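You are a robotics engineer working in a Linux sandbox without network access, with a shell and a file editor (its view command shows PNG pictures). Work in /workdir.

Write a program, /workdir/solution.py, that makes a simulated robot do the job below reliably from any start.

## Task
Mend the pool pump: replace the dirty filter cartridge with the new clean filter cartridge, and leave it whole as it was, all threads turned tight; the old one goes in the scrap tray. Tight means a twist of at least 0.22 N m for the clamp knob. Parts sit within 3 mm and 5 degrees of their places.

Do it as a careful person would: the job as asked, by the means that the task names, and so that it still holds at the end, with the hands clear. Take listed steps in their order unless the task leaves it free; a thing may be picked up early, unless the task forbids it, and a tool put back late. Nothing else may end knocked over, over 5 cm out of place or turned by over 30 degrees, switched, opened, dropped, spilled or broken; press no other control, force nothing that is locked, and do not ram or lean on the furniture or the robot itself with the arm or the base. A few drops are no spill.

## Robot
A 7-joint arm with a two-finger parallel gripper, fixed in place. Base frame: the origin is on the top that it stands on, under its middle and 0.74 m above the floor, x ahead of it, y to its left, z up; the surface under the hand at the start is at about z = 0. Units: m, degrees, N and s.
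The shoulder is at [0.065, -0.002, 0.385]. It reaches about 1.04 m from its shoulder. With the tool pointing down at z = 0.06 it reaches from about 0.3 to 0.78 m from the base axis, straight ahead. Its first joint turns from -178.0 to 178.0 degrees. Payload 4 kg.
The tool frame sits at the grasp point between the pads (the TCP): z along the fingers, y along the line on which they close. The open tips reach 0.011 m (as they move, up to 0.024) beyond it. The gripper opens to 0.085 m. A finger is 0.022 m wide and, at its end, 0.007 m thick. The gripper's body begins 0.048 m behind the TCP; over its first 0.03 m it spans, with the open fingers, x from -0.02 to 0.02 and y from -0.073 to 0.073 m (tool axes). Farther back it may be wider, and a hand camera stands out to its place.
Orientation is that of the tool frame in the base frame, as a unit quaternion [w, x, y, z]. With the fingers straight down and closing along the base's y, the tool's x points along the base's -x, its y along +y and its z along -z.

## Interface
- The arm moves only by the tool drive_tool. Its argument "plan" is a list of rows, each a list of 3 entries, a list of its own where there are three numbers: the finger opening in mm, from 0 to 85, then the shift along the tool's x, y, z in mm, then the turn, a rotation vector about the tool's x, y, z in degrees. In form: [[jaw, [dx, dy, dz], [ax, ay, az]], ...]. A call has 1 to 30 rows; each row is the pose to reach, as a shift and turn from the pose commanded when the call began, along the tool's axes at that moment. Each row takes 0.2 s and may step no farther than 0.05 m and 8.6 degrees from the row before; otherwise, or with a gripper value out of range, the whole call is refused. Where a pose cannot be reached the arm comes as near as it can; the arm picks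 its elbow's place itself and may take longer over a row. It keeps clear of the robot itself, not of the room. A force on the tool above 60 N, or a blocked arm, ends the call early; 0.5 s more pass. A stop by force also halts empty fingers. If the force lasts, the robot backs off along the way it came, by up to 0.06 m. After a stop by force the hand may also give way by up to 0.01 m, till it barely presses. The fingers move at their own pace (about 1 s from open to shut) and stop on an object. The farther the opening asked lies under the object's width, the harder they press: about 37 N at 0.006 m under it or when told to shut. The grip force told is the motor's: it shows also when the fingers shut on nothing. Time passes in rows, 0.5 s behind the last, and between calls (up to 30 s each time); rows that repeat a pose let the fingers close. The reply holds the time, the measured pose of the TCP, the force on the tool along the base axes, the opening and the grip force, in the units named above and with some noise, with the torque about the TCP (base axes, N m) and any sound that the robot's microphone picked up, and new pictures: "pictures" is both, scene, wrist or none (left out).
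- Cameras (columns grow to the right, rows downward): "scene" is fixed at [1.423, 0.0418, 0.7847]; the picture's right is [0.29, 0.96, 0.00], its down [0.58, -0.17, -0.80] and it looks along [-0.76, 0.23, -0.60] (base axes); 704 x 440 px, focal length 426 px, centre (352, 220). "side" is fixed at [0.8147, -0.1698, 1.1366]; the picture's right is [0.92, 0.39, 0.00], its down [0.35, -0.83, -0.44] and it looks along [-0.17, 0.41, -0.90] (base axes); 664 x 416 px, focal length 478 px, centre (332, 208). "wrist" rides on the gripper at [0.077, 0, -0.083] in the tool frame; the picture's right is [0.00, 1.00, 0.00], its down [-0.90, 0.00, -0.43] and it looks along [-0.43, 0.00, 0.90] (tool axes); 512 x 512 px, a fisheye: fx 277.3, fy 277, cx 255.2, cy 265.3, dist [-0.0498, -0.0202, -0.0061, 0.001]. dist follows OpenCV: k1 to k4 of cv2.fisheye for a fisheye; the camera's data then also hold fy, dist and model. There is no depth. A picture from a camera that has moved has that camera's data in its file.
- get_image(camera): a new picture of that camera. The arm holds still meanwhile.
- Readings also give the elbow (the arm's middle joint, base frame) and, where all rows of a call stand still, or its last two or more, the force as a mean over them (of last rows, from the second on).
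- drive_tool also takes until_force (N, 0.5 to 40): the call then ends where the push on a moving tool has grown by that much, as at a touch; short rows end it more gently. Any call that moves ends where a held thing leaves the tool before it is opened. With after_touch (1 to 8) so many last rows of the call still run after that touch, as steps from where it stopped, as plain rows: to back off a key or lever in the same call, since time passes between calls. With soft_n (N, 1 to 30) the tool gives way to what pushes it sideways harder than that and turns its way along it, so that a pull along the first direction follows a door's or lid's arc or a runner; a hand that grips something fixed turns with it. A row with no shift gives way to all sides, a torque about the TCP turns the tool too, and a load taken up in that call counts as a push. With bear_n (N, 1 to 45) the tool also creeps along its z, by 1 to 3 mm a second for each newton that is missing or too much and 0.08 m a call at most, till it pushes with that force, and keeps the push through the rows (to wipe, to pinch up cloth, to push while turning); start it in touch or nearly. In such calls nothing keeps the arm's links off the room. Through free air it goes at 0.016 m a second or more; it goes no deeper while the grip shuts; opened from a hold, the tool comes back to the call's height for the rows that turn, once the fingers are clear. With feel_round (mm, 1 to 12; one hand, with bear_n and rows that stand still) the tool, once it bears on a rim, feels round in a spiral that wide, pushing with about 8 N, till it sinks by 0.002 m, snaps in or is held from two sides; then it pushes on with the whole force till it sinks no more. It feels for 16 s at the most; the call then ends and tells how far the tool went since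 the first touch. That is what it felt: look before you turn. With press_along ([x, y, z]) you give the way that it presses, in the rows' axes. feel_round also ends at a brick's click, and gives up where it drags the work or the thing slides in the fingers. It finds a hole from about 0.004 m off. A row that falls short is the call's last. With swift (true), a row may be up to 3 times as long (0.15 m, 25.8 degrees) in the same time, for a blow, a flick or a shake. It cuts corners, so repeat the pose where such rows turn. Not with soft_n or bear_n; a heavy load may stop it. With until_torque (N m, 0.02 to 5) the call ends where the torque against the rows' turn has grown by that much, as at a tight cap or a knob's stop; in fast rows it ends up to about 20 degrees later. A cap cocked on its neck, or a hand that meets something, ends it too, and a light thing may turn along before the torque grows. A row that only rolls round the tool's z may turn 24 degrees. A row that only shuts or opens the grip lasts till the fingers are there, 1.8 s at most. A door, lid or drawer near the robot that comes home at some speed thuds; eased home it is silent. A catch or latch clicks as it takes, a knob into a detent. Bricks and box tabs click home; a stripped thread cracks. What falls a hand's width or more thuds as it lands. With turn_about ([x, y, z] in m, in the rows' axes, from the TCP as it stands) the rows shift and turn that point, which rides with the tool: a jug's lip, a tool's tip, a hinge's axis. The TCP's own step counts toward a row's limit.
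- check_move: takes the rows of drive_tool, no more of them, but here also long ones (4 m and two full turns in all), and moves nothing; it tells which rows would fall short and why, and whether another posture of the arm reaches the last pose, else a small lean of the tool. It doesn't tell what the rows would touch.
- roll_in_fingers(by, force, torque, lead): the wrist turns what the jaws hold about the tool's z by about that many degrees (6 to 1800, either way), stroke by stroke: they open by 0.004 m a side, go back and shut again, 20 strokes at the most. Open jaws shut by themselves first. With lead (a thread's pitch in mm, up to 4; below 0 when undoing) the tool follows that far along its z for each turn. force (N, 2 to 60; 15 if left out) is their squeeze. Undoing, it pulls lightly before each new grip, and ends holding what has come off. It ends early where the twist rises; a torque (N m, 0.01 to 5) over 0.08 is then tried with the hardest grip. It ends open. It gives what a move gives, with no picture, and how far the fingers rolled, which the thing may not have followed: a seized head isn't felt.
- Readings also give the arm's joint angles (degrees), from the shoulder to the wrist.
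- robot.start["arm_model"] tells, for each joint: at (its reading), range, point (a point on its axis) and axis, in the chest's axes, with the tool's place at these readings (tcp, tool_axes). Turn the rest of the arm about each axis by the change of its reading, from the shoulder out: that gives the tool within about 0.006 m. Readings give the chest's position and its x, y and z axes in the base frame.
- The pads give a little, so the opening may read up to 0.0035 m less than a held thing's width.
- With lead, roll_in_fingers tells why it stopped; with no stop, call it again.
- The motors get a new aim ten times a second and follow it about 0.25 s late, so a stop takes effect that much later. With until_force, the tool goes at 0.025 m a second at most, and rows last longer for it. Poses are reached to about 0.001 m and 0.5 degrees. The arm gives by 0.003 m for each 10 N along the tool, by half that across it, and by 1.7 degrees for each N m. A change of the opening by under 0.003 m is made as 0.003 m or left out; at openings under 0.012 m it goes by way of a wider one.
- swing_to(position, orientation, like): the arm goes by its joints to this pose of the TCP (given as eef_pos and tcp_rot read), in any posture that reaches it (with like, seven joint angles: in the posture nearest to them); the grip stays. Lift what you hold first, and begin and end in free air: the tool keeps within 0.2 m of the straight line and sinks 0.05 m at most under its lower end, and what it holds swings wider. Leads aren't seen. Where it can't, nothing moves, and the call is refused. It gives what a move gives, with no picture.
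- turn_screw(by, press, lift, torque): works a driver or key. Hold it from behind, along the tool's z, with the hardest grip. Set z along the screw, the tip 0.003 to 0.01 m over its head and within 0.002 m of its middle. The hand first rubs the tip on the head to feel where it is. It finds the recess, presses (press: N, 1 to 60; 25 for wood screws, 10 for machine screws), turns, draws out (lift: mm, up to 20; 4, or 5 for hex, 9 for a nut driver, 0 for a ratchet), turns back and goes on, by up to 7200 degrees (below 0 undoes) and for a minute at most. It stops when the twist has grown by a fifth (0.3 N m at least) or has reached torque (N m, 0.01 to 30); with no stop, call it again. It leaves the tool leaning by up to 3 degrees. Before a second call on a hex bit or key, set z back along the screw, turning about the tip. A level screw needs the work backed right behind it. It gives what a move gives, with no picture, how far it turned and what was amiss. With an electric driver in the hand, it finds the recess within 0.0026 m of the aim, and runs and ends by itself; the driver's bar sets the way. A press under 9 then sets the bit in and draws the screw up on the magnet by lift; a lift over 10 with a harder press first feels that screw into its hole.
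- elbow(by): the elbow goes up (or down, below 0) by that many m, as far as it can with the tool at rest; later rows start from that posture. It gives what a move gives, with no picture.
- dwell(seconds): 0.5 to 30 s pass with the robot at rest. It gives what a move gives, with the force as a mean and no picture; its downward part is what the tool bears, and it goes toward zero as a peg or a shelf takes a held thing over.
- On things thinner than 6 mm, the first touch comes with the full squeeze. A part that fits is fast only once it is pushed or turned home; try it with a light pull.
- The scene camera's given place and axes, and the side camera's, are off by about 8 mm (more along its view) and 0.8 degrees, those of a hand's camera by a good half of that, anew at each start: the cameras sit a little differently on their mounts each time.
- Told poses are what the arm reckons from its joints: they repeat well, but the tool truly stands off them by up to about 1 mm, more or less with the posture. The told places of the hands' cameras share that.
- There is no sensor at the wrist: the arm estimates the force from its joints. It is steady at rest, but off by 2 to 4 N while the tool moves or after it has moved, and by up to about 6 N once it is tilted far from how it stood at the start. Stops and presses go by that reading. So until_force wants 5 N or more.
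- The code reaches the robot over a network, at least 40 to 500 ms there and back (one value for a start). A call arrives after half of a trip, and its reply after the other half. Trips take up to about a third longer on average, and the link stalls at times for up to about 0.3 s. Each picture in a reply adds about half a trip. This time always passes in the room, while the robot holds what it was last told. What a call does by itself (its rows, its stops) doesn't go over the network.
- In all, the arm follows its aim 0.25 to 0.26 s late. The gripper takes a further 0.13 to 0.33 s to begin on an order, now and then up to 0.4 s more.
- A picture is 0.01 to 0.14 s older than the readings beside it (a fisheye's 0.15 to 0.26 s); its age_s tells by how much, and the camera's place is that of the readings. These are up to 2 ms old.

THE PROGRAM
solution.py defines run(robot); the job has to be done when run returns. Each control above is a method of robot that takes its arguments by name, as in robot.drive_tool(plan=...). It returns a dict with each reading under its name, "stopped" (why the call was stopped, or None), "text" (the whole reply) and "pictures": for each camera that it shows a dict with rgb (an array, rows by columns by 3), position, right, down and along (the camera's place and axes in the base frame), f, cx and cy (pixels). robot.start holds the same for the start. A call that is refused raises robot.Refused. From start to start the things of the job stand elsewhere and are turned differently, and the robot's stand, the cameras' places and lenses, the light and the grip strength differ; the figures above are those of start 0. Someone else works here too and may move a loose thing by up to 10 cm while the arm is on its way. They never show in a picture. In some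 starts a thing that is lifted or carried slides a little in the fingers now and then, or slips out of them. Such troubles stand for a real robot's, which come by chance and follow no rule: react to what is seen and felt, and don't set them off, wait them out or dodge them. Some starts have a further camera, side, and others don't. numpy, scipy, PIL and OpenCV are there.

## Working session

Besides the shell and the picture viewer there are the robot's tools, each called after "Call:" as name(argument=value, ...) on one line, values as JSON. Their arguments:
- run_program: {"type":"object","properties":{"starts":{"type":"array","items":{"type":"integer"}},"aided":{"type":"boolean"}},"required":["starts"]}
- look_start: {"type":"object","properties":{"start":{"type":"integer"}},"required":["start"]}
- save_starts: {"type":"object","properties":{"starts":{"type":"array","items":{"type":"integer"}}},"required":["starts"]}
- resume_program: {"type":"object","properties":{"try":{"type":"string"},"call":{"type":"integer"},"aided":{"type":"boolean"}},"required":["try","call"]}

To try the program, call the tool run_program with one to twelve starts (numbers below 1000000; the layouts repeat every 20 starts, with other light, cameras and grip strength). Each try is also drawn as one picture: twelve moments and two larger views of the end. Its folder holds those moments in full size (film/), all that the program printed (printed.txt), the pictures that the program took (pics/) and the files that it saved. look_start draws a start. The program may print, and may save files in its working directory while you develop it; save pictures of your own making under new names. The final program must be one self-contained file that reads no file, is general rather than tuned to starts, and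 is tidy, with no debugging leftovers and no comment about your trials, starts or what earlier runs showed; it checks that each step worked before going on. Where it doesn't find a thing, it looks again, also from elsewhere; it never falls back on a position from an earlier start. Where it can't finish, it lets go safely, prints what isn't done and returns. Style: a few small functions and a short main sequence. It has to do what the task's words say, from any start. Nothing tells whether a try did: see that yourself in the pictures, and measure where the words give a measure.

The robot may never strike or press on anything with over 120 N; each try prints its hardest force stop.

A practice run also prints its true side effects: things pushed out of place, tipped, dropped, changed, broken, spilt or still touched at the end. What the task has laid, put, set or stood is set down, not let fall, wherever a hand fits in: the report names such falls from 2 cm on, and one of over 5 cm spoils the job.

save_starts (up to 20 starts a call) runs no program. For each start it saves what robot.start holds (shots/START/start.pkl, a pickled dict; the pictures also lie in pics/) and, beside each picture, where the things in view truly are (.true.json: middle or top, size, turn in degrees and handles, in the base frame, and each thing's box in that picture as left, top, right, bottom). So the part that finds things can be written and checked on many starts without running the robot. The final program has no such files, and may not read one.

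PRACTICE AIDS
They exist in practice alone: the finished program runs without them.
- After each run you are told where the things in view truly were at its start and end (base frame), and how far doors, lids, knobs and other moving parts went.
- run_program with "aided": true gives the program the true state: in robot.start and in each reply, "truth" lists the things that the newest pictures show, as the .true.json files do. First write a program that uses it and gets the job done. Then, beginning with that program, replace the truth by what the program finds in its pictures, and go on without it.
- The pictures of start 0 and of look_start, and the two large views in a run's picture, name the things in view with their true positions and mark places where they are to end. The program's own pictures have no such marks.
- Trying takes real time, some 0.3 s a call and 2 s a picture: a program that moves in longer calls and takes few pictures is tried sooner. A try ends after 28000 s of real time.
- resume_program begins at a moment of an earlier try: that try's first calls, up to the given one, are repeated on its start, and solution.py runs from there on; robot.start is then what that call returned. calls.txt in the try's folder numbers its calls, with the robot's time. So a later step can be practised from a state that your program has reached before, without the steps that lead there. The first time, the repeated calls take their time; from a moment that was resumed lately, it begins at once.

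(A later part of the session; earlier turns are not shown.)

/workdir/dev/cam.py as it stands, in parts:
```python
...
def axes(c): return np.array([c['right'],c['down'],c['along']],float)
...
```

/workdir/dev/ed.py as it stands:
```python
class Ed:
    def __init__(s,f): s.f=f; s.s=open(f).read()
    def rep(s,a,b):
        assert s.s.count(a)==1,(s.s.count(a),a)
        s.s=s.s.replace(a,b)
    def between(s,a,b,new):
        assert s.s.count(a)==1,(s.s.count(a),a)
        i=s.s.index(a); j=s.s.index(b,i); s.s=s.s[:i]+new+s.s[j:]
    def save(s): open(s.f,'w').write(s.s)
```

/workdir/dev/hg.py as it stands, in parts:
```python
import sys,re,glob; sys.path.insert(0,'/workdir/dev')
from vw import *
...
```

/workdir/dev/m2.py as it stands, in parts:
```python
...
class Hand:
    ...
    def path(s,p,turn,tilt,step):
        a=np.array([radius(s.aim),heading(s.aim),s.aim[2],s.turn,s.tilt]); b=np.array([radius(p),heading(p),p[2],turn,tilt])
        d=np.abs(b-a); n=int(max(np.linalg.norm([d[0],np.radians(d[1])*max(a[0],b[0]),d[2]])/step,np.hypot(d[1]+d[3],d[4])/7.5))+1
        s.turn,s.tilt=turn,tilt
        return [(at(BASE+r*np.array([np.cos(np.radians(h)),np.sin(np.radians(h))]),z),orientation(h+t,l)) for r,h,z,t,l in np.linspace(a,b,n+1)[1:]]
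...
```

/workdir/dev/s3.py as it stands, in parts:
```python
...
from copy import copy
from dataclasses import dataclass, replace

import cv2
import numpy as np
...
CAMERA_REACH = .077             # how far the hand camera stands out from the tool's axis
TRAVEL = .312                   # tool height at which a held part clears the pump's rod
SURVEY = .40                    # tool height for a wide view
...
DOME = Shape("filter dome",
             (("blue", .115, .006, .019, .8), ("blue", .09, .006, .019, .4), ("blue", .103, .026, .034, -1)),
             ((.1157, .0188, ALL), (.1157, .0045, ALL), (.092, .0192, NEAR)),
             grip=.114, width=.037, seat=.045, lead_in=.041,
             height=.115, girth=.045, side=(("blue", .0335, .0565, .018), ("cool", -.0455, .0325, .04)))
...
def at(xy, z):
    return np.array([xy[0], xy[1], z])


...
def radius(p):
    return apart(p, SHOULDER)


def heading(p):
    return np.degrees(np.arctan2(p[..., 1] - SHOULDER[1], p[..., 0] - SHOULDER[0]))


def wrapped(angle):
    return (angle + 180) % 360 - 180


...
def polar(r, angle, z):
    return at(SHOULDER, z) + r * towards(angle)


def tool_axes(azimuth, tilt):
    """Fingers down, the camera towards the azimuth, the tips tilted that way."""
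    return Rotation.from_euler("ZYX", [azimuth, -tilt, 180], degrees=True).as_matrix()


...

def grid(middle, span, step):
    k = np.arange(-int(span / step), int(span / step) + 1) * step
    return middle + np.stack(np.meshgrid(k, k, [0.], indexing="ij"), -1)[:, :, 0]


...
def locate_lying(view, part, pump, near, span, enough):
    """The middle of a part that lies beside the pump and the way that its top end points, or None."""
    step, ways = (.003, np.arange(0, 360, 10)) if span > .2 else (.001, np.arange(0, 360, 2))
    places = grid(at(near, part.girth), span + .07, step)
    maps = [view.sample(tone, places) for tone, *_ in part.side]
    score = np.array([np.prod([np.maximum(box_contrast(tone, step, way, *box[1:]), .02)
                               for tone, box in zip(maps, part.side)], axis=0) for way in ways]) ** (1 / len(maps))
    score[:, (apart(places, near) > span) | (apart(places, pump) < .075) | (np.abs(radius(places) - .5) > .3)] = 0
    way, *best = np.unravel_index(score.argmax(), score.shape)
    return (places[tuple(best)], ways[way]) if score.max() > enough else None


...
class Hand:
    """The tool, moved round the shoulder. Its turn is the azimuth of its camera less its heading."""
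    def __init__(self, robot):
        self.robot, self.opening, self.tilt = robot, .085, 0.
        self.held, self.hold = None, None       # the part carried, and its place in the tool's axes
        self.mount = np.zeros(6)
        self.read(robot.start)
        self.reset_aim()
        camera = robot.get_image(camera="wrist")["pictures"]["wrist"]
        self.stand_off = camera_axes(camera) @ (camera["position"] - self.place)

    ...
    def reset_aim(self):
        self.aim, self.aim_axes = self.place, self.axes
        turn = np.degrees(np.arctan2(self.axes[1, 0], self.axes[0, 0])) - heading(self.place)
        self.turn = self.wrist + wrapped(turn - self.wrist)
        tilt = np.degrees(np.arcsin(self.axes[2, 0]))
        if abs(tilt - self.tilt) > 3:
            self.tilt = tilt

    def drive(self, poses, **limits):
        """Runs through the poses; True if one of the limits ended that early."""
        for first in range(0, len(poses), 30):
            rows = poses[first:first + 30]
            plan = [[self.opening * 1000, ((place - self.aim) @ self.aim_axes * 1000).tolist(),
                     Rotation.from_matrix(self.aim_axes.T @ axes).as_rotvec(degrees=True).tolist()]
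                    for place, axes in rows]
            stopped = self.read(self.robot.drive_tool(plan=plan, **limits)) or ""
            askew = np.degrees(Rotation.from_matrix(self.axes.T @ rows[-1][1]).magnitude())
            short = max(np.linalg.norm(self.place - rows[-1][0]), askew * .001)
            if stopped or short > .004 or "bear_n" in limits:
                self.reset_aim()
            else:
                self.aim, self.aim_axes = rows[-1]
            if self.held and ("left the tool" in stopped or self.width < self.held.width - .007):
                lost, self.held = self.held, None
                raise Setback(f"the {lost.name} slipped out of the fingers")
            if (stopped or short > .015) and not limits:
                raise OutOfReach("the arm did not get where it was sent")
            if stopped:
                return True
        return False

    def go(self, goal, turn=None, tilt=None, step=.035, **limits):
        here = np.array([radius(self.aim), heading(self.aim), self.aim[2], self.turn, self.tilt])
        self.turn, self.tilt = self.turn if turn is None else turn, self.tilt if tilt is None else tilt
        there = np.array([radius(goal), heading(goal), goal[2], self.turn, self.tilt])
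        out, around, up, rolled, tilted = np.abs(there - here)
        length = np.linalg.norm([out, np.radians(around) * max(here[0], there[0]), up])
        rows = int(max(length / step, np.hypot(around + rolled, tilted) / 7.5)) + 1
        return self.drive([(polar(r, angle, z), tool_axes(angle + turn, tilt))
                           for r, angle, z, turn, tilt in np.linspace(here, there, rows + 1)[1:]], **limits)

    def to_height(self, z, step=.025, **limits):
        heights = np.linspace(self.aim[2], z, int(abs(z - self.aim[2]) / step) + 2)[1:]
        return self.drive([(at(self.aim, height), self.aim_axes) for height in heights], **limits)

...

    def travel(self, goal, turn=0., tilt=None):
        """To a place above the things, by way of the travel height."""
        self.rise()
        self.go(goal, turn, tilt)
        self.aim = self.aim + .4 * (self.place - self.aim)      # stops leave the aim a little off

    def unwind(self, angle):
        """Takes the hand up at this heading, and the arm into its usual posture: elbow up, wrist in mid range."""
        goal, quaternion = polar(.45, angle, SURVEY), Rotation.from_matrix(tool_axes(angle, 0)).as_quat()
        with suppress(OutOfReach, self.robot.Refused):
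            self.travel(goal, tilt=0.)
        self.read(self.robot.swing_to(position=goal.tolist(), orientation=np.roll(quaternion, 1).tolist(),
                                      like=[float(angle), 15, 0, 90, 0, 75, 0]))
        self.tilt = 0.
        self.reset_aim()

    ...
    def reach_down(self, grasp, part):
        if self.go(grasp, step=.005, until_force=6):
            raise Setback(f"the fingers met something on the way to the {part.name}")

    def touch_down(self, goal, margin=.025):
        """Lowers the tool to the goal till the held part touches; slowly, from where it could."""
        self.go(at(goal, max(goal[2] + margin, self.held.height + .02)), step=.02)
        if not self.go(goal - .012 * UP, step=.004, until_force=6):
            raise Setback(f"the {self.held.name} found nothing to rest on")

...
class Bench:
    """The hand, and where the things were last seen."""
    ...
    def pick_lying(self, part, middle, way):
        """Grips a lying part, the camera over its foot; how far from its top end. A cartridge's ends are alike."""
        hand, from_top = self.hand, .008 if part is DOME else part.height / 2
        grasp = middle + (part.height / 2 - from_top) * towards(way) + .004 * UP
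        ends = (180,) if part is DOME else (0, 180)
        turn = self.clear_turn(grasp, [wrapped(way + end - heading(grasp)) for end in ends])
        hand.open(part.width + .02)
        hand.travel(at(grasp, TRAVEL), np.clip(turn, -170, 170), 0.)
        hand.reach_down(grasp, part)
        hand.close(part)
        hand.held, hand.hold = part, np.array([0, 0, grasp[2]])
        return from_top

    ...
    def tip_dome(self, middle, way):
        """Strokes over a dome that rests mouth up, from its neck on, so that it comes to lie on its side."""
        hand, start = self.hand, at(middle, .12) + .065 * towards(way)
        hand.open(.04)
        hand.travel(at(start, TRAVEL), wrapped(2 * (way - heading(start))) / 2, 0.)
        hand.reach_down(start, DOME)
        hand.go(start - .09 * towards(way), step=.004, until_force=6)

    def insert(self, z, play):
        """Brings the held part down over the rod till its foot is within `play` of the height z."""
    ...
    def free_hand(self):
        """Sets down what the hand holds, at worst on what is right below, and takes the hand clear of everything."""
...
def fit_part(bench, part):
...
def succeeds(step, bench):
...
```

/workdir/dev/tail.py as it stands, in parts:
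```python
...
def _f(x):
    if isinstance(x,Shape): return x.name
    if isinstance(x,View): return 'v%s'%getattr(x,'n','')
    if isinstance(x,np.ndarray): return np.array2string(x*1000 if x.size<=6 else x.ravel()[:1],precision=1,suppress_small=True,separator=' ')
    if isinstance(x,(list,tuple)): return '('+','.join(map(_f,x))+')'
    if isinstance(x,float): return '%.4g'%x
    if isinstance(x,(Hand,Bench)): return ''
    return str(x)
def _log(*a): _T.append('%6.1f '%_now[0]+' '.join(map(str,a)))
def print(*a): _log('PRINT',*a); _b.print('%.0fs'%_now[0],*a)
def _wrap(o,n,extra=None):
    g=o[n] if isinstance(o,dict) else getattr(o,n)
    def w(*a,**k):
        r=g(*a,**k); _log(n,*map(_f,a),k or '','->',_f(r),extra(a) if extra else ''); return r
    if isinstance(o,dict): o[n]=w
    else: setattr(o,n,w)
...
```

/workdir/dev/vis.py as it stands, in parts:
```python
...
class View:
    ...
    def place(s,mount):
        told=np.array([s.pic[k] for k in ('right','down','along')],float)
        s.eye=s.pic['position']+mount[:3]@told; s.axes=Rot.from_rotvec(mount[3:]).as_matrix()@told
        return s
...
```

```bash
cd /workdir; awk '$1>345 && $1<560' runs/029_start8/trace.txt | grep -v "   fit" | cut -c1-170 | head -60; echo; awk '$1>440 && $1<620' runs/029_start17/trace.txt | grep -v "   fit" | cut -c1-170 | tail -30
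```

```text
 349.7 PRINT Setback: TEST drop filter dome v 0.023 tilt -2 pump [499.5 273.4   0. ] {'centre': [0.599, 0.478, 0.045], 'tilt': 90}.
 349.7 open   -> None w 85.3 Mz -0.04
 355.4 locate v40 filter dome [469.7 448.3   0. ] 0.13  -> None 
 358.9 measure v41 filter dome [499.5 273.4  45. ]  -> None 
 358.9 locate v41 filter dome [499.5 273.4  45. ] 0.13  -> None 
 363.2 measure v43 filter dome [641.5 481.4   0. ]  -> None 
 363.2 locate v43 filter dome [651.5 453.4   0. ] 0.13  -> None 
 367.3 measure v44 filter dome [499.5 283.4   0. ]  -> None 
 367.3 locate v44 filter dome [451.5 297.4   0. ] 0.13  -> None 
 371.5 locate v45 filter dome [699.5 241.4   0. ] 0.13  -> None 
 378.6 measure v47 filter dome [495.5 263.4   0. ]  -> None 
 378.6 locate v47 filter dome [499.5 273.4   0. ] 0.13  -> None 
 386.2 measure v49 filter dome [509.5 269.4   0. ]  -> None 
 386.2 locate v49 filter dome [495.5 269.4   0. ] 0.13  -> None 
 390.5 measure v50 filter dome [639.5 485.4   0. ]  -> None 
 390.5 locate v50 filter dome [643.5 473.4   0. ] 0.13  -> None 
 400.1 measure v52 filter dome [495.5 283.4   0. ]  -> None 
 400.1 locate v52 filter dome [495.5 285.4   0. ] 0.13  -> None 
 408.1 measure v54 filter dome [489.5 269.4   0. ]  -> None 
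 408.1 locate v54 filter dome [511.5 269.4   0. ] 0.13  -> None 
 411.1 measure v55 filter dome [497.5 279.4   0. ]  -> None 
 411.1 locate v55 filter dome [411.5 293.4   0. ] 0.13  -> None 
 419.0 measure v57 filter dome [495.5 263.4   0. ]  -> None 
 419.0 locate v57 filter dome [499.5 281.4   0. ] 0.13  -> None 
 422.9 measure v58 filter dome [495.5 281.4   0. ]  -> None 
 422.9 locate v58 filter dome [423.5 265.4   0. ] 0.13  -> None 
 426.8 locate_lying v60 filter dome [499.5 273.4   0. ] [499.5 273.4   0. ] 0.48 0.175  -> ([565.5 486.4  45. ],20) 
 431.4 locate_lying v61 filter dome [499.5 273.4   0. ] [565.5 486.4  45. ] 0.04 0.35  -> ([600.5 476.4  45. ],18) 
 435.4 locate_lying v62 filter dome [499.5 273.4   0. ] [600.5 476.4  45. ] 0.04 0.35  -> ([597.5 475.4  45. ],18) 
 435.4 find_lying  filter dome 0.35  -> ([597.5 475.4  45. ],18) 
 441.3 bare_strip   -> ([409.5  43.4   0. ],-50) 
 441.3 clear_turn  [644.6 490.7  49. ] (158)  -> 158 
 443.4 open  0.057  -> None w 57.2 Mz 0.15
 448.2 PRINT Setback: the arm did not get where it was sent.
 449.7 open   -> None w 85.3 Mz 0.12
 458.8 locate v64 filter dome [409.5  43.4   0. ] 0.13  -> None 
 463.5 measure v65 filter dome [499.5 273.4  45. ]  -> None 
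 463.5 locate v65 filter dome [499.5 273.4  45. ] 0.13  -> None 
 467.8 measure v67 filter dome [641.5 481.4   0. ]  -> None 
 467.8 locate v67 filter dome [651.5 453.4   0. ] 0.13  -> None 
 472.8 measure v68 filter dome [491.5 273.4   0. ]  -> None 
 472.8 locate v68 filter dome [451.5 297.4   0. ] 0.13  -> None 
 476.9 locate v69 filter dome [699.5 241.4   0. ] 0.13  -> None 
 483.6 measure v71 filter dome [509.5 269.4   0. ]  -> None 
 483.6 locate v71 filter dome [499.5 273.4   0. ] 0.13  -> None 
 491.1 measure v73 filter dome [493.5 265.4   0. ]  -> None 
 491.1 locate v73 filter dome [495.5 269.4   0. ] 0.13  -> None 
 496.0 measure v74 filter dome [639.5 483.4   0. ]  -> None 
 496.0 locate v74 filter dome [643.5 473.4   0. ] 0.13  -> None 
 506.4 measure v76 filter dome [497.5 283.4   0. ]  -> None 
 506.4 locate v76 filter dome [495.5 285.4   0. ] 0.13  -> None 
 514.6 measure v78 filter dome [507.5 269.4   0. ]  -> None 
 514.6 locate v78 filter dome [511.5 269.4   0. ] 0.13  -> None 
 517.8 measure v79 filter dome [497.5 279.4   0. ]  -> None 
 517.8 locate v79 filter dome [411.5 293.4   0. ] 0.13  -> None 
 525.6 measure v81 filter dome [493.5 265.4   0. ]  -> None 
 525.6 locate v81 filter dome [499.5 277.4   0. ] 0.13  -> None 
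 529.5 measure v82 filter dome [495.5 281.4   0. ]  -> None 
 529.5 locate v82 filter dome [423.5 265.4   0. ] 0.13  -> None 
 533.4 locate_lying v84 filter dome [499.5 273.4   0. ] [499.5 273.4   0. ] 0.48 0.175  -> ([565.5 486.4  45. ],20) 

 525.5 measure v82 filter dome [396.5 264.6   0. ]  -> None 
 525.5 locate v82 filter dome [392.5 282.6   0. ] 0.13  -> None 
 532.3 measure v84 filter dome [410.5 270.6   0. ]  -> None 
 532.3 locate v84 filter dome [412.5 270.6   0. ] 0.13  -> None 
 537.1 measure v85 filter dome [334.5 682.6   0. ]  -> None 
 537.1 locate v85 filter dome [320.5 654.6   0. ] 0.13  -> None 
 544.3 measure v87 filter dome [410.5 268.6   0. ]  -> None 
 544.3 locate v87 filter dome [392.5 274.6   0. ] 0.13  -> None 
 546.7 measure v88 filter dome [394.5 280.6   0. ]  -> None 
 546.7 locate v88 filter dome [332.5 254.6   0. ] 0.13  -> None 
 549.8 locate_lying v90 filter dome [400.5 274.6   0. ] [400.5 274.6   0. ] 0.48 0.175  -> ([304.5 670.6  45. ],340) 
 555.7 locate_lying v91 filter dome [400.5 274.6   0. ] [304.5 670.6  45. ] 0.04 0.35  -> None 
 561.9 locate_lying v92 filter dome [400.5 274.6   0. ] [400.5 274.6   0. ] 0.48 0.175  -> None 
 566.2 locate_lying v93 filter dome [400.5 274.6   0. ] [400.5 274.6   0. ] 0.48 0.175  -> ([331.5 244.6  45. ],10) 
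 570.5 locate_lying v94 filter dome [400.5 274.6   0. ] [331.5 244.6  45. ] 0.04 0.35  -> None 
 576.3 locate_lying v95 filter dome [400.5 274.6   0. ] [400.5 274.6   0. ] 0.48 0.175  -> ([349.5 331.6  45. ],330) 
 581.0 locate_lying v96 filter dome [400.5 274.6   0. ] [349.5 331.6  45. ] 0.04 0.35  -> None 
 585.4 locate_lying v97 filter dome [400.5 274.6   0. ] [400.5 274.6   0. ] 0.48 0.175  -> ([457.5 223.6  45. ],140) 
 590.2 locate_lying v98 filter dome [400.5 274.6   0. ] [457.5 223.6  45. ] 0.04 0.35  -> None 
 594.2 locate_lying v99 filter dome [400.5 274.6   0. ] [400.5 274.6   0. ] 0.48 0.175  -> None 
 594.2 find_lying  filter dome 0.35  -> None 
 594.2 locate_lying v100 filter dome [400.5 274.6   0. ] [400.5 274.6   0. ] 0.48 0.225  -> ([325.5 283.6  45. ],140) 
 598.5 locate_lying v101 filter dome [400.5 274.6   0. ] [325.5 283.6  45. ] 0.04 0.45  -> None 
 602.7 locate_lying v102 filter dome [400.5 274.6   0. ] [400.5 274.6   0. ] 0.48 0.225  -> ([325.5 694.6  45. ],320) 
 607.5 locate_lying v103 filter dome [400.5 274.6   0. ] [325.5 694.6  45. ] 0.04 0.45  -> ([330.5 671.6  45. ],72) 
 610.9 locate_lying v104 filter dome [400.5 274.6   0. ] [330.5 671.6  45. ] 0.04 0.45  -> ([329.5 672.6  45. ],68) 
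 610.9 find_lying  filter dome 0.45  -> ([329.5 672.6  45. ],68) 
 614.3 open  0.04  -> None w 40.1 Mz 0.04
 615.7 PRINT Setback: the arm did not get where it was sent.
 617.5 open   -> None w 85.3 Mz 0.26
```

```bash
cd /workdir; for d in 010_start27 010_start31 012_start35 012_start36 012_start40 013_start10 015_start22 022_start13 022_start22 024_start12 024_start9 025_start19 028_start13 028_start61 028_start9; do echo "== $d"; [ -f runs/$d/trace.txt ] && grep -B4 -A4 "slipped" runs/$d/trace.txt | grep -E "STOP|take_hold|slipped|SOUND" | cut -c1-190; done
```

```text
== 010_start27
 188.2 take_hold  filter dome [500.3 275.2  45. ]  -> None [ -0.1   0.4 114.9]
 190.8 STOP stopped in row 1: the held thing left the tool; the commanded pose is  [0.5, 0.2751, 0.1956] [0.1, 0.4, -0.3]
 190.8 PRINT Setback: the filter dome slipped out of the fingers.
 346.4 take_hold  filter dome [470.8 448.9   0. ]  -> None [ -0.2  -0.2 114.6]
 351.2 STOP stopped in row 1: the held thing left the tool; the commanded pose is  [0.4703, 0.4408, 0.3126] [-0.3, -0.4, 1.5]
 351.2 SOUND heard: thud
 351.2 PRINT Setback: the filter dome slipped out of the fingers.
== 010_start31
 213.8 take_hold  filter dome [477.9 -88.4  45. ]  -> None [  0.5  -0.1 114.1]
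 216.5 STOP stopped in row 1: the held thing left the tool; the commanded pose is  [0.4774, -0.0883, 0.1951] [1.0, 0.0, 0.6]
 216.5 PRINT Setback: the filter dome slipped out of the fingers.
== 012_start35
 353.5 take_hold  filter dome [ 32.3 410.5   0. ]  -> None [  1.    0.2 114.2]
 357.2 STOP stopped in row 5: the held thing left the tool; the commanded pose is  [0.0309, 0.4111, 0.2502] [0.0, 1.0, -1.0]
 357.2 PRINT Setback: the filter dome slipped out of the fingers.
== 012_start36
 309.9 take_hold  filter dome [ 99.2 364.    0. ]  -> None [ -0.6  -0.2 114.3]
 311.7 STOP stopped in row 4: the held thing left the tool; the commanded pose is  [0.0993, 0.364, 0.1443] [-0.8, -0.6, -1.7]
 311.7 PRINT Setback: the filter dome slipped out of the fingers.
== 012_start40
 238.0 take_hold  dirty cartridge [499.7 275.4  30. ]  -> None [-0.2 -0.3 98.8]
 240.1 STOP stopped in row 4: the held thing left the tool; the commanded pose is  [0.5001, 0.2749, 0.1583] [1.0, -0.1, -0.8]
 240.1 PRINT Setback: the dirty cartridge slipped out of the fingers.
== 013_start10
 188.9 take_hold  filter dome [229.7 477.4  45. ]  -> None [ -0.1  -0.3 114.2]
 192.3 STOP stopped in row 4: the held thing left the tool; the commanded pose is  [0.2301, 0.4769, 0.2856] [0.6, 1.3, -0.1]
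 192.3 PRINT the filter dome slipped out of the fingers
 357.8 take_hold  clean cartridge [489.9 669.1   0. ]  -> None [-35.1  -0.2  89.4]
 364.0 STOP stopped in row 5: the held thing left the tool; the commanded pose is  [0.3418, 0.6676, 0.3115] [-0.1, 0.6, 1.8]
 364.0 SOUND heard: thud
 364.0 PRINT the clean cartridge slipped out of the fingers
== 015_start22
 485.6 STOP stopped in row 5: the held thing left the tool; the commanded pose is  [0.5401, 0.2263, 0.1308] [1.4, -0.8, 1.3]
 485.6 PRINT the filter dome slipped out of the fingers
== 022_start13
 137.1 STOP stopped in row 4: the held thing left the tool; the commanded pose is  [0.0363, 0.528, 0.1232] [1.4, 0.9, -0.9]
 137.1 PRINT the clean cartridge slipped out of the fingers
== 022_start22
 139.8 STOP stopped in row 5: the held thing left the tool; the commanded pose is  [0.5752, 0.0572, 0.146] [0.9, -1.8, 1.6]
 139.8 SOUND heard: thud
 139.8 PRINT the clean cartridge slipped out of the fingers
== 024_start12
 221.5 take_hold  dirty cartridge [ 512.7 -123.9   30. ]  -> None [ 0.4  0.2 98.3]
 223.1 STOP stopped in row 4: the held thing left the tool; the commanded pose is  [0.5128, -0.1244, 0.1581] [-1.3, 1.3, -0.2]
 223.1 PRINT Setback: the dirty cartridge slipped out of the fingers.
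 635.4 take_hold  filter dome [ 507.5 -426.     0. ]  -> None [  0.6   0.2 114.8]
 639.0 STOP stopped in row 7: the held thing left the tool; the commanded pose is  [0.5075, -0.4253, 0.299] [-2.2, 1.1, -1.8]
 639.0 PRINT Setback: the filter dome slipped out of the fingers.
== 024_start9
 369.8 STOP stopped in row 5: the held thing left the tool; the commanded pose is  [0.0445, 0.5588, 0.1317] [1.2, -2.5, 0.6]
 369.8 PRINT Setback: the dirty cartridge slipped out of the fingers.
 541.6 take_hold  dirty cartridge [ 36.7 611.    0. ]  -> None [ 0.5 -0.3 99.2]
 543.1 STOP stopped in row 4: the held thing left the tool; the commanded pose is  [0.0363, 0.6103, 0.1288] [0.2, -0.5, -1.4]
 543.1 PRINT Setback: the dirty cartridge slipped out of the fingers.
== 025_start19
 623.1 take_hold  filter dome [ 547.  -419.1    0. ]  -> None [  0.6   0.4 114. ]
 626.9 STOP stopped in row 5: the held thing left the tool; the commanded pose is  [0.5462, -0.42, 0.2583] [-0.2, 0.4, 0.0]
 626.9 PRINT Setback: the filter dome slipped out of the fingers.
== 028_start13
 592.8 take_hold  clean cartridge [282.8 154.    0. ]  -> None [-1.2  0.  97.1]
 598.7 STOP stopped in row 4: the held thing left the tool; the commanded pose is  [0.3108, 0.2412, 0.3118] [1.4, -0.5, -1.1]
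 598.7 SOUND heard: thud
 598.7 PRINT Setback: the clean cartridge slipped out of the fingers.
== 028_start61
 167.1 take_hold  filter dome [ 511.2 -123.7   45. ]  -> None [  1.1   0.4 114.1]
 169.9 STOP stopped in row 4: the held thing left the tool; the commanded pose is  [0.5107, -0.1235, 0.2849] [1.1, 1.3, 0.6]
 169.9 PRINT Setback: the filter dome slipped out of the fingers.
 493.4 take_hold  dirty cartridge [ 510.2 -124.5   30. ]  -> None [ 1.4  0.6 98.7]
 495.2 STOP stopped in row 4: the held thing left the tool; the commanded pose is  [0.5094, -0.125, 0.1574] [0.1, -0.5, -0.2]
 495.2 PRINT Setback: the dirty cartridge slipped out of the fingers.
 550.4 take_hold  dirty cartridge [ 510.4 -123.6   29.7]  -> None [-0.3  0.7 98. ]
 553.2 STOP stopped in row 4: the held thing left the tool; the commanded pose is  [0.5104, -0.1242, 0.2399] [-0.2, 1.1, -0.9]
 553.2 PRINT Setback: the dirty cartridge slipped out of the fingers.
1056.9 take_hold  filter dome [ 331.7 -207.     0. ]  -> None [ -0.4   0.2 114.3]
1059.8 STOP stopped in row 5: the held thing left the tool; the commanded pose is  [0.3316, -0.2075, 0.2434] [0.1, 0.5, -1.1]
1059.8 PRINT Setback: the filter dome slipped out of the fingers.
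== 028_start9
 506.8 take_hold  dirty cartridge [282.7 499.2  43.6]  -> None [-34.8   0.2  91.7]
 508.2 STOP stopped in row 4: the held thing left the tool; the commanded pose is  [0.2822, 0.4995, 0.171] [0.8, -3.0, -0.7]
 508.2 PRINT Setback: the dirty cartridge slipped out of the fingers.
```

```bash
cd /workdir; cat > /tmp/e.py <<'E'
import sys; sys.path.insert(0,'/workdir/dev')
from ed import Ed
e=Ed('/workdir/dev/s3.py')
e.rep('''from dataclasses import dataclass, replace
''','''from dataclasses import dataclass, replace
from itertools import product
''')
e.rep('''TRAVEL = .312   ''','''HAND_LENGTH = .31               # from the wrist to the grasp point
WRIST_REACH = (.265, .68)       # how near to the shoulder the wrist gets over the table, and how far from it
TRAVEL = .312   ''')
e.between('def tool_axes(azimuth, tilt):','def grid(','''def tool_axes(azimuth, tilt, cant=0.):
    """Fingers down, the camera towards the azimuth, the tips tilted that way and canted to the left of it."""
    return Rotation.from_euler("ZXY", [azimuth, cant, -tilt], degrees=True).as_matrix() * (1, -1, -1)


def tilt_for(*places):
    """The least tilt with which the hand, its camera outwards, reaches all of the places."""
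    r = radius(np.array(places))
    return np.degrees(np.arcsin(np.clip(0, r.max() - WRIST_REACH[1], r.min() - WRIST_REACH[0]) / HAND_LENGTH))


def lean_for(place, azimuth, most_cant):
    """The least tilt and cant with which the hand, its camera towards the azimuth, reaches the place."""
    def cost(lean):
        r = radius(place - HAND_LENGTH * tool_axes(azimuth, *lean)[:, 2])
        return abs(r - np.clip(r, *WRIST_REACH)) + np.hypot(*lean) / 2000

    return min(product(range(-6, 34, 3), range(-most_cant, most_cant + 1, 3)), key=cost)


''')
e.rep("(np.abs(radius(places) - .5) > .3)] = 0","(np.abs(radius(places) - .55) > .35)] = 0")
e.rep("self.robot, self.opening, self.tilt = robot, .085, 0.","self.robot, self.opening, self.tilt, self.cant = robot, .085, 0., 0.")
e.between("        turn = np.degrees(np.arctan2(self.axes[1, 0]","    def drive(",'''        azimuth, cant, dip = Rotation.from_matrix(self.axes * (1, -1, -1)).as_euler("ZXY", degrees=True)
        self.turn = self.wrist + wrapped(azimuth - heading(self.place) - self.wrist)
        if np.hypot(self.tilt + dip, self.cant - cant) > 3:
            self.tilt, self.cant = -dip, cant

''')
e.between("    def go(self, goal","    def to_height(",'''    def go(self, goal, turn=None, tilt=None, cant=None, step=.035, **limits):
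        angles = self.turn, self.tilt, self.cant
        self.turn, self.tilt, self.cant = (old if new is None else new for old, new in zip(angles, (turn, tilt, cant)))
        here = np.array([radius(self.aim), heading(self.aim), self.aim[2], *angles])
        there = np.array([radius(goal), heading(goal), goal[2], self.turn, self.tilt, self.cant])
        out, around, up, rolled, tilted, canted = np.abs(there - here)
        length = np.linalg.norm([out, np.radians(around) * max(here[0], there[0]), up])
        rows = int(max(length / step, np.hypot(around + rolled, tilted + canted) / 7.5)) + 1
        return self.drive([(polar(r, angle, z), tool_axes(angle + turn, *lean))
                           for r, angle, z, turn, *lean in np.linspace(here, there, rows + 1)[1:]], **limits)

''')
e.rep("def travel(self, goal, turn=0., tilt=None):","def travel(self, goal, turn=0., tilt=None, cant=0.):")
e.rep("        self.go(goal, turn, tilt)\n","        self.go(goal, turn, tilt, cant)\n")
e.rep('''        self.tilt = 0.
        self.reset_aim()''','''        self.tilt = self.cant = 0.
        self.reset_aim()''')
e.rep('''    def touch_down(self, goal''','''    def reach_for_fallen(self, grasp, turn, part):
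        """Comes to a part that may have rolled far, leaning as need be, and the last bit along the fingers."""
        lean = lean_for(grasp, heading(grasp) + turn, 36 if part is DOME else 15)
        before = grasp - .06 * tool_axes(heading(grasp) + turn, *lean)[:, 2]
        self.travel(at(before, TRAVEL), turn, *lean)
        self.reach_down(before, part)
        self.reach_down(grasp, part)

    def touch_down(self, goal''')
e.rep('''        hand.travel(at(grasp, TRAVEL), np.clip(turn, -170, 170), 0.)
        hand.reach_down(grasp, part)
''','''        hand.reach_for_fallen(grasp, np.clip(turn, -170, 170), part)
''')
e.rep('''        hand.travel(at(start, TRAVEL), wrapped(2 * (way - heading(start))) / 2, 0.)
        hand.reach_down(start, DOME)
''','''        hand.reach_for_fallen(start, wrapped(2 * (way - heading(start))) / 2, DOME)
''')
e.save()
E
python3 /tmp/e.py; awk 'length>120' dev/s3.py; grep -n "\.go(" dev/s3.py; python3 - <<'E'
import sys; sys.path.insert(0,'/workdir/dev')
import s3 as S, s3_backup2 as B, numpy as np
print(np.abs(S.tool_axes(33,21)-B.tool_axes(33,21)).max(), S.tool_axes(0,0,20)[:,2], S.tilt_for(np.array([.8,.2,0])),B.tilt_for(np.array([.8,.2,0])))
for p,az in (([.645,.491,.05],198),([.354,.733,.12],68),([.5,0,.05],30),([.85,0,.05],0),([.85,0,.05],90),([.28,0,.05],90)):
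    p=np.array(p); l=S.lean_for(p,az,36); print(l,S.radius(p),S.radius(p-.31*S.tool_axes(az,*l)[:,2]))
E
for s in 4 6 8 17; do echo == $s; grep -n "mount_error" runs/029_start$s/trace.txt | cut -c1-220; grep "TEST\|row 1 steps" runs/029_start$s/trace.txt | cut -c1-60; done; cat dev/h2.py | head -30
```

```text
442:        self.go(goal, turn, tilt, cant)
473:        if self.go(grasp, step=.005, until_force=6):
486:        self.go(at(goal, max(goal[2] + margin, self.held.height + .02)), step=.02)
487:        if not self.go(goal - .012 * UP, step=.004, until_force=6):
638:        hand.go(at(place, grasp[2] + .06), step=.025)
648:        hand.go(hand.aim + .03 * UP, step=.008)
690:        hand.go(at(spot, part.girth + .001), turn, 45.)
694:        hand.go(hand.aim, tilt=-45.)
706:        hand.go(grasp + .04 * UP)
711:        hand.go(hand.aim, tilt=-tilt)
719:        hand.go(start - .09 * towards(way), step=.004, until_force=6)
737:        if hand.go(at(self.pump, z + KNOB.grip), tilt=0., step=.005, until_force=12):
770:        hand.go(at(knob, z) - back * CAMERA_REACH * towards(heading(knob) + turn), turn, 0.)
782:    hand.go(at(place, .225))
795:    hand.go(gripped + .012 * UP, step=.002, until_force=5)
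798:    hand.go(gripped)
839:    hand.go(hand.aim - .001 * UP)
849:    hand.go(at(place, .225))
1.249000902703301e-16 [-0.          0.34202014 -0.93969262] 16.212216852418 16.212216852418
(-6, -36) 0.7637447217493551 0.6837979334082193
(21, 0) 0.7897626225645272 0.6786689705022407
(0, 0) 0.44 0.44
(21, 0) 0.79 0.6789059356409568
(0, -21) 0.79 0.6789059356409568
(0, 9) 0.22000000000000003 0.2684946841624716
== 4
11:  31.4 mount_error (v1,v2,v3,v4,v5,v6) [ 514.8 -124.8  160. ]  -> ([-1.3  5.1  1.6 -8.5 -7.3  7.9],[ 511.6 -123.1  160. ]) 
 349.4 PRINT Setback: TEST drop filter dome v 0.020 tilt -2 
== 6
15:  36.1 mount_error (v2,v3,v4,v5,v6,v7) [274.5 499.7 160. ]  -> ([  1.7   5.9 -11.3  -4.   -0.1   3.9],[275.7 499.8 160. ]) 
 381.5 PRINT Setback: TEST drop filter dome v 0.012 tilt -3 
== 8
12:  33.9 mount_error (v1,v2,v3,v4,v5,v6) [497.5 274.7 160. ]  -> ([ -0.4   1.5  -5.6  -0.8 -10.8   0.2],[499.5 274.4 160. ]) 
 349.7 PRINT Setback: TEST drop filter dome v 0.023 tilt -2 
== 17
11:  28.9 mount_error (v1,v2,v3,v4,v5,v6) [401.7 276.3 160. ]  -> ([-0.2 -0.6  2.   4.8 -0.6 -3.4],[400.4 274.9 160. ]) 
 315.2 PRINT Setback: TEST drop filter dome v 0.015 tilt 8 p
 475.0 PRINT Setback: row 1 steps farther than a row can; no

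def _truth(b,name):
    for _ in range(2):
        T=[t for t in b.robot.get_image(camera='scene')['truth']+b.robot.get_image(camera='wrist')['truth'] if t['name']==name]
        if T: return {k:T[0].get(k) for k in('centre','tilt','yaw')}
def _drop(b,goal,rng,tilt=40):
    h=b.hand; part=h.held; turn=rng.choice([-1,1])*rng.uniform(70,120); tl=rng.choice([-1,1])*(50 if part is DOME else 45)
    if tl<0: tl=-tl; turn=wrapped(turn+180)
    h.travel(at(goal,TRAVEL),turn,0.); goal=goal-.07*towards(heading(goal)+turn); h.go(at(goal,.25),turn,tl+rng.uniform(0,12)); h.to_height(.06,.008,until_force=6); h.open(); h.robot.dwell(seconds=3); h.unwind(b.middle)
_go=Hand.go
def _g(s,goal,turn=None,tilt=None,**k):
    try: return _go(s,goal,turn,tilt,**k)
    finally:
        if abs(s.tilt)>30 or tilt==0: _log('  go',_f(goal),'turn %.0f tilt %.0f'%(s.turn,s.tilt),'err',_f(s.place-goal),'ang %.1f'%np.degrees(Rotation.from_matrix(s.axes.T@s.aim_axes).magnitude()),s.J,'w %.1f'%(s.width*1e3))
Hand.go=_g
_r0=Hand.read
def _r1(s,o): s.J=o['joint angles']; return _r0(s,o)
Hand.read=_r1
for _n in('bare_strip','stand_up'): _wrap(Bench,_n)
_wrap(globals(),'locate_lying'); _wrap(Hand,'unwind',lambda a:a[0].J); _wrap(Hand,'to_height',lambda a:_f(a[0].place))
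def _run(robot):
    b=Bench(robot); rng=np.random.default_rng(int(robot.start['pictures']['wrist']['rgb'].sum()))
    succeeds(find_pump,b)
    for part,name in((CLEAN,'clean filter cartridge'),(DOME,'filter dome')):
        if part is DOME: succeeds(remove_knob,b)
        b.look_down_on(b.pump,SURVEY); spot=b.bare_spot()
        for _ in range(3):
            try: p=b.find(part); b.pick(part,p,tilt_for(p)); _drop(b,spot,rng,62); break
            except Setback as e: print(e); b.free_hand()
        b.places[part]=spot; print('dropped',name,_truth(b,name))
```

```bash
cd /workdir; cat > dev/h8.py <<'E'

def _truth(b,name):
    for _ in range(2):
        T=[t for t in b.robot.get_image(camera='scene')['truth']+b.robot.get_image(camera='wrist')['truth'] if t['name']==name]
        if T: return {k:T[0].get(k) for k in('centre','tilt')}
for _n in('bare_strip','stand_up','tip_dome','find_lying'): _wrap(Bench,_n)
_wrap(globals(),'locate_lying'); _wrap(globals(),'lean_for')
_go=Hand.go
def _g(s,goal,*a,**k):
    try: return _go(s,goal,*a,**k)
    finally:
        if abs(s.tilt)+abs(s.cant)>2: _log('  go',_f(goal),'turn %.0f tilt %.0f cant %.0f'%(s.turn,s.tilt,s.cant),'err',_f(s.place-goal),s.J,'w %.1f'%(s.width*1e3))
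Hand.go=_g
_r0=Hand.read
def _r1(s,o): s.J=o['joint angles']; return _r0(s,o)
Hand.read=_r1
TRIES=5
_S=[([-1.3,5.1,1.6,-8.5,-7.3,7.9],[511.6,-123.1,0]),([1.7,5.9,-11.3,-4,-.1,3.9],[275.7,499.8,0]),([-.4,1.5,-5.6,-.8,-10.8,.2],[499.5,274.4,0]),([-.2,-.6,2,4.8,-.6,-3.4],[400.4,274.9,0])]
def _run(robot):
    b=Bench(robot); m,p=_S[_WHICH]; b.hand.mount=np.array(m)/1e3; b.pump=np.array(p)/1e3; b.middle=heading(b.pump); b.free_hand()
    print(succeeds(lambda b:fit_part(b,DOME),b),_truth(b,'filter dome')); b.free_hand()
E
for p in "4 349.6" "6 381.8" "8 349.9" "17 484"; do set -- $p; awk -v t=$2 '$2<=t' runs/029_start$1/calls.txt | tail -3; echo; done; (cat dev/s3.py dev/tail.py dev/h8.py; echo "_WHICH=2") > solution.py
```

```text
195 346.6 s drive_tool
196 349.4 s swing_to
197 349.5 s get_image

214 380.5 s drive_tool
215 381.5 s swing_to
216 381.7 s get_image

195 346.9 s drive_tool
196 349.7 s swing_to
197 349.9 s get_image

314 473.3 s drive_tool
315 475.0 s drive_tool
316 478.6 s dwell
```

Call:
resume_program(try="029_start8", call=196, aided=true)

```text
start 8: the program ran to its end; ended at 567 s after 128 calls; force stops 0; side effects: none; picture: runs/030_start8/film.png
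truly, at the start (base frame, m): clean filter cartridge middle [0.791, 0.221, 0.048], turned 91.0 degrees; filter dome middle [0.5, 0.275, 0.103], turned 0.0 degrees; clamp knob middle [0.5, 0.275, 0.172], turned 0.0 degrees; dirty filter cartridge middle [0.5, 0.275, 0.078], turned 0.0 degrees; scrap dish top [0.24, 0.275, 0.004], turned 0.0 degrees
truly, at the end (base frame, m): clean filter cartridge middle [0.5, 0.275, 0.078], turned 107.0 degrees; filter dome middle [0.501, 0.275, 0.103], turned -49.0 degrees; clamp knob middle [0.5, 0.1, 0.012], turned -79.0 degrees; dirty filter cartridge middle [0.247, 0.271, 0.052], turned 23.0 degrees; scrap dish top [0.24, 0.275, 0.004], turned 0.0 degrees; pool pump middle [0.554, 0.275, 0.086], turned 0.0 degrees; scrap tray middle [0.24, 0.275, 0.018], turned 0.0 degrees
499s Setback: the filter dome was not upright.
504s While freeing the hand: it found no way there; nothing moved.
505s While freeing the hand: it found no way there; nothing moved.
562s True {'centre': [0.501, 0.275, 0.103], 'tilt': 0}
end 567s feels 0
```

```bash
cd /workdir; grep -v "   fit" runs/030_start8/trace.txt | awk '$1>428' | cut -c1-190 | head -50; echo; awk '$1>455 && $1<490' runs/029_start17/trace.txt | grep -v "   fit" | cut -c1-170; sed -n 305,322p runs/029_start17/calls.txt;  awk '$1>285 && $1<305' runs/029_start1/trace.txt | grep -v "   fit" | cut -c1-170
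```

```text
 429.7 locate_lying v20 filter dome [499.5 274.4   0. ] [565.5 487.4  45. ] 0.04 0.35  -> ([602.5 476.4  45. ],18) 
 434.1 locate_lying v21 filter dome [499.5 274.4   0. ] [602.5 476.4  45. ] 0.04 0.35  -> ([599.5 475.4  45. ],18) 
 434.1 find_lying  filter dome 0.35  -> ([599.5 475.4  45. ],18) 
 439.7 bare_strip   -> ([409.5  44.4   0. ],-50) 
 439.7 clear_turn  [646.6 490.7  49. ] (158.1)  -> 158.1 
 442.0 open  0.057  -> None w 57.2 Mz 0.07
 442.0 lean_for [646.6 490.7  49. ] 198 36  -> (-6,-36) 
 447.4   go [651.5 455.4 312. ] turn 158 tilt -6 cant -36 err [-0.6  0.5  0.6] [10.3, 66.4, -56.3, 38.7, 18.6, 69.5, 158.4] w 57.2
 457.4   go [651.5 455.4  97.3] turn 158 tilt -6 cant -36 err [ 0.7  0.7 -0.5] [8.3, 81.9, -53.2, 47.7, 22.0, 49.8, 165.2] w 57.2
 460.7   go [646.6 490.7  49. ] turn 158 tilt -6 cant -36 err [ 0.1  0.5 -0.9] [13.7, 88.1, -53.3, 39.5, 22.5, 50.5, 168.7] w 57.2
 462.2 open  0.022  -> None w 35.1 Mz -0.11
 473.4   go [415.4  39.  312. ] turn -49 tilt -6 cant 0 err [ 2.  -0.9 -0.1] [21.2, 16.4, 24.0, 107.3, -11.8, 62.7, -34.3] w 35.1
 475.9   go [415.4  39.  135. ] turn -49 tilt -6 cant 0 err [ 1.3 -0.8 -0.8] [14.2, 36.3, 16.4, 119.3, -25.7, 32.7, -20.3] w 35.1
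 481.2 STOP stopped in row 23: the force on the tool changed by as much as was ask [0.4172, 0.0384, 0.0512] [-0.2, -0.3, 0.3]
 481.2   go [415.4  39.   37. ] turn -48 tilt -6 cant 0 err [ 1.8 -0.6 14.2] [8.2, 48.2, 8.0, 119.6, -31.4, 19.4, -14.6] w 35.1
 482.7 open  0.053  -> None w 53.7 Mz 0.10
 485.1   go [409.5  44.4  46. ] turn -50 tilt 45 cant 0 err [-0.4  0.1  0.4] [53.7, 66.0, 10.2, 135.8, -65.1, -40.0, -34.3] w 53.7
 486.6 open  0.022  -> None w 37.3 Mz 0.18
 492.4   go [409.5  44.4 160. ] turn -50 tilt -45 cant 0 err [ 0.1  0.  -0.1] [-41.7, 69.9, -57.4, 90.1, -159.0, -75.7, 119.5] w 35.1
 493.3   go [409.5  44.4 155. ] turn -50 tilt -45 cant 0 err [-0.2  0.4 -0.5] [-41.6, 70.5, -57.1, 90.2, -158.7, -75.2, 119.5] w 35.1
 495.5 STOP stopped in row 8: the force on the tool changed by as much as was aske [0.4093, 0.0449, 0.1334] [-0.3, -0.6, -0.7]
 495.5   go [409.5  44.4 103. ] turn -50 tilt -45 cant 0 err [-0.2  0.5 30.4] [-41.3, 72.7, -56.2, 89.9, -157.1, -73.7, 119.8] w 35.1
 497.0 open  0.062  -> None w 62.9 Mz 0.10
 499.4 stand_up  filter dome [599.5 475.4  45. ] 18  -> None 
 499.4 PRINT Setback: the filter dome was not upright.
 500.9 open   -> None w 85.3 Mz -0.04
 504.0 PRINT While freeing the hand: it found no way there; nothing moved.
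 504.0 open   -> None w 85.3 Mz 0.08
 505.1 PRINT While freeing the hand: it found no way there; nothing moved.
 505.1 open   -> None w 85.3 Mz 0.07
 520.7 measure v23 filter dome [353.5  94.4   0. ]  -> [353.5  93.7   0. ] 
 520.7 locate v23 filter dome [409.5  44.4   0. ] 0.13  -> [353.5  93.7   0. ] 
 524.7 measure v24 pump's bowl [501.5 272.4   0. ]  -> [501.2 273.5   0. ] 
 524.7 locate v24 pump's bowl [499.5 274.4   0. ] 0.13  -> [501.2 273.5   0. ] 
 524.7 open   -> None w 85.3 Mz 0.00
 524.7 clear_turn  [353.5  93.7 114. ]  -> 90 
 531.9 measure v25 filter dome [353.5  93.7   0. ] {'enough': 0.5} -> [352.8  96.6   0. ] 
 536.8 measure v26 filter dome [352.8  96.6   0. ] {'enough': 0.5} -> [352.9  96.    0. ] 
 539.0 open  0.022  -> None w 37.5 Mz 0.08
 540.2 take_hold  filter dome [352.9  96.    0. ]  -> None [ -0.2   0.6 113.8]
 554.1 STOP stopped in row 20: the force on the tool changed by as much as was ask [0.5013, 0.2745, 0.1587] [0.2, 0.1, 0.8]
 555.4 held_place   -> [501.9 273.7  45.1] slide [501.9 273.7  44.9] err [0. 0. 0.]
 555.4 lower  [501.2 273.5  45. ] {'lead_in': 0.041} -> 0.0001158 
 557.3 open  0.062  -> None w 62.1 Mz 0.31
 562.2 measure v29 filter dome [501.2 273.5  45. ]  -> [501.8 273.   45. ] 
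 562.2 locate v29 filter dome [501.2 273.5  45. ] 0.13  -> [501.8 273.   45. ] 
 562.2 PRINT True {'centre': [0.501, 0.275, 0.103], 'tilt': 0}
 564.7 open   -> None w 84.8 Mz -0.05

 461.2 measure v68 filter dome [321.3 524.8   0. ] {'enough': 0.5} -> [321.4 524.3   0. ] 
 465.6 measure v69 filter dome [321.4 524.3   0. ] {'enough': 0.5} -> [321.2 525.   -0.4] 
 467.8 open  0.022  -> None w 36.0 Mz 0.04
 468.9 take_hold  filter dome [321.2 525.   -0.4]  -> None [ -1.2   0.  114.5]
 475.0 SOUND heard: thud
 475.0 PRINT Setback: row 1 steps farther than a row can; nothing moved.
 475.0 open   -> None w 85.3 Mz -0.07
 487.5 measure v71 filter dome [333.3 652.8   0. ]  -> None 
 487.5 locate v71 filter dome [321.3 524.8   0. ] 0.13  -> None 
305 461.3 s get_image
306 464.5 s drive_tool
307 465.6 s dwell
308 465.6 s get_image
309 467.8 s drive_tool
310 468.9 s dwell
311 468.9 s get_image
312 470.4 s drive_tool
313 472.3 s drive_tool
314 473.3 s drive_tool
315 475.0 s drive_tool
316 478.6 s dwell
317 484.5 s swing_to
318 486.4 s drive_tool
319 487.5 s dwell
320 487.6 s get_image
321 490.0 s drive_tool
322 491.1 s dwell
 286.5 measure v38 filter dome [ 381.9 -249.8    0. ] {'enough': 0.5} -> [ 382.  -249.8    0. ] 
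 288.4 open  0.022  -> None w 36.5 Mz -0.12
 289.4 take_hold  filter dome [ 382.  -249.8    0. ]  -> None [ -1.7  -0.2 114.3]
 295.9 SOUND heard: thud
 295.9 PRINT Setback: row 1 steps farther than a row can; nothing moved.
 295.9 open   -> None w 85.1 Mz -0.17
```

View /workdir/runs/030_start8/film.png

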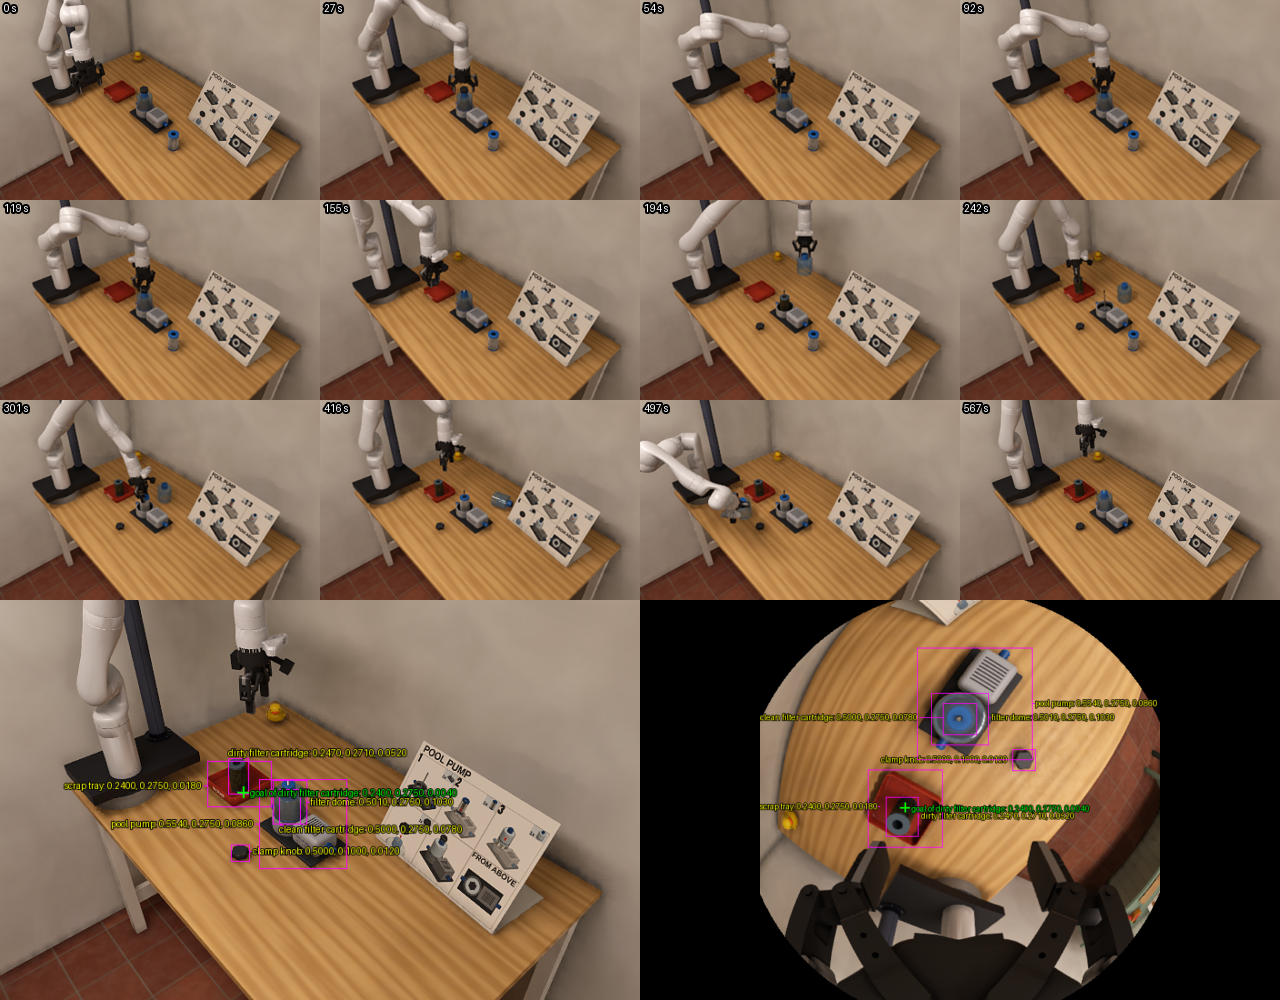

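```bash
cd /workdir; ls runs/030_start8/film; python3 - <<'E'
import cv2,glob
f=sorted(glob.glob('/workdir/runs/030_start8/film/*'))
f=[x for x in f if '497' in x] or f[10:11]
im=cv2.imread(f[0]); print(f,im.shape); h,w=im.shape[:2]
cv2.imwrite('/workdir/v/m.jpg',cv2.resize(im[int(h*.25):int(h*.85),:int(w*.6)],None,fx=3,fy=3,interpolation=cv2.INTER_CUBIC))
E
(cat dev/s3.py dev/tail.py dev/h8.py; echo "_WHICH=3") > solution.py
```

```text
00_0s.png
01_27s.png
02_54s.png
03_92s.png
04_119s.png
05_155s.png
06_194s.png
07_242s.png
08_301s.png
09_416s.png
10_497s.png
11_567s.png
['/workdir/runs/030_start8/film/10_497s.png'] (400, 640, 3)
```

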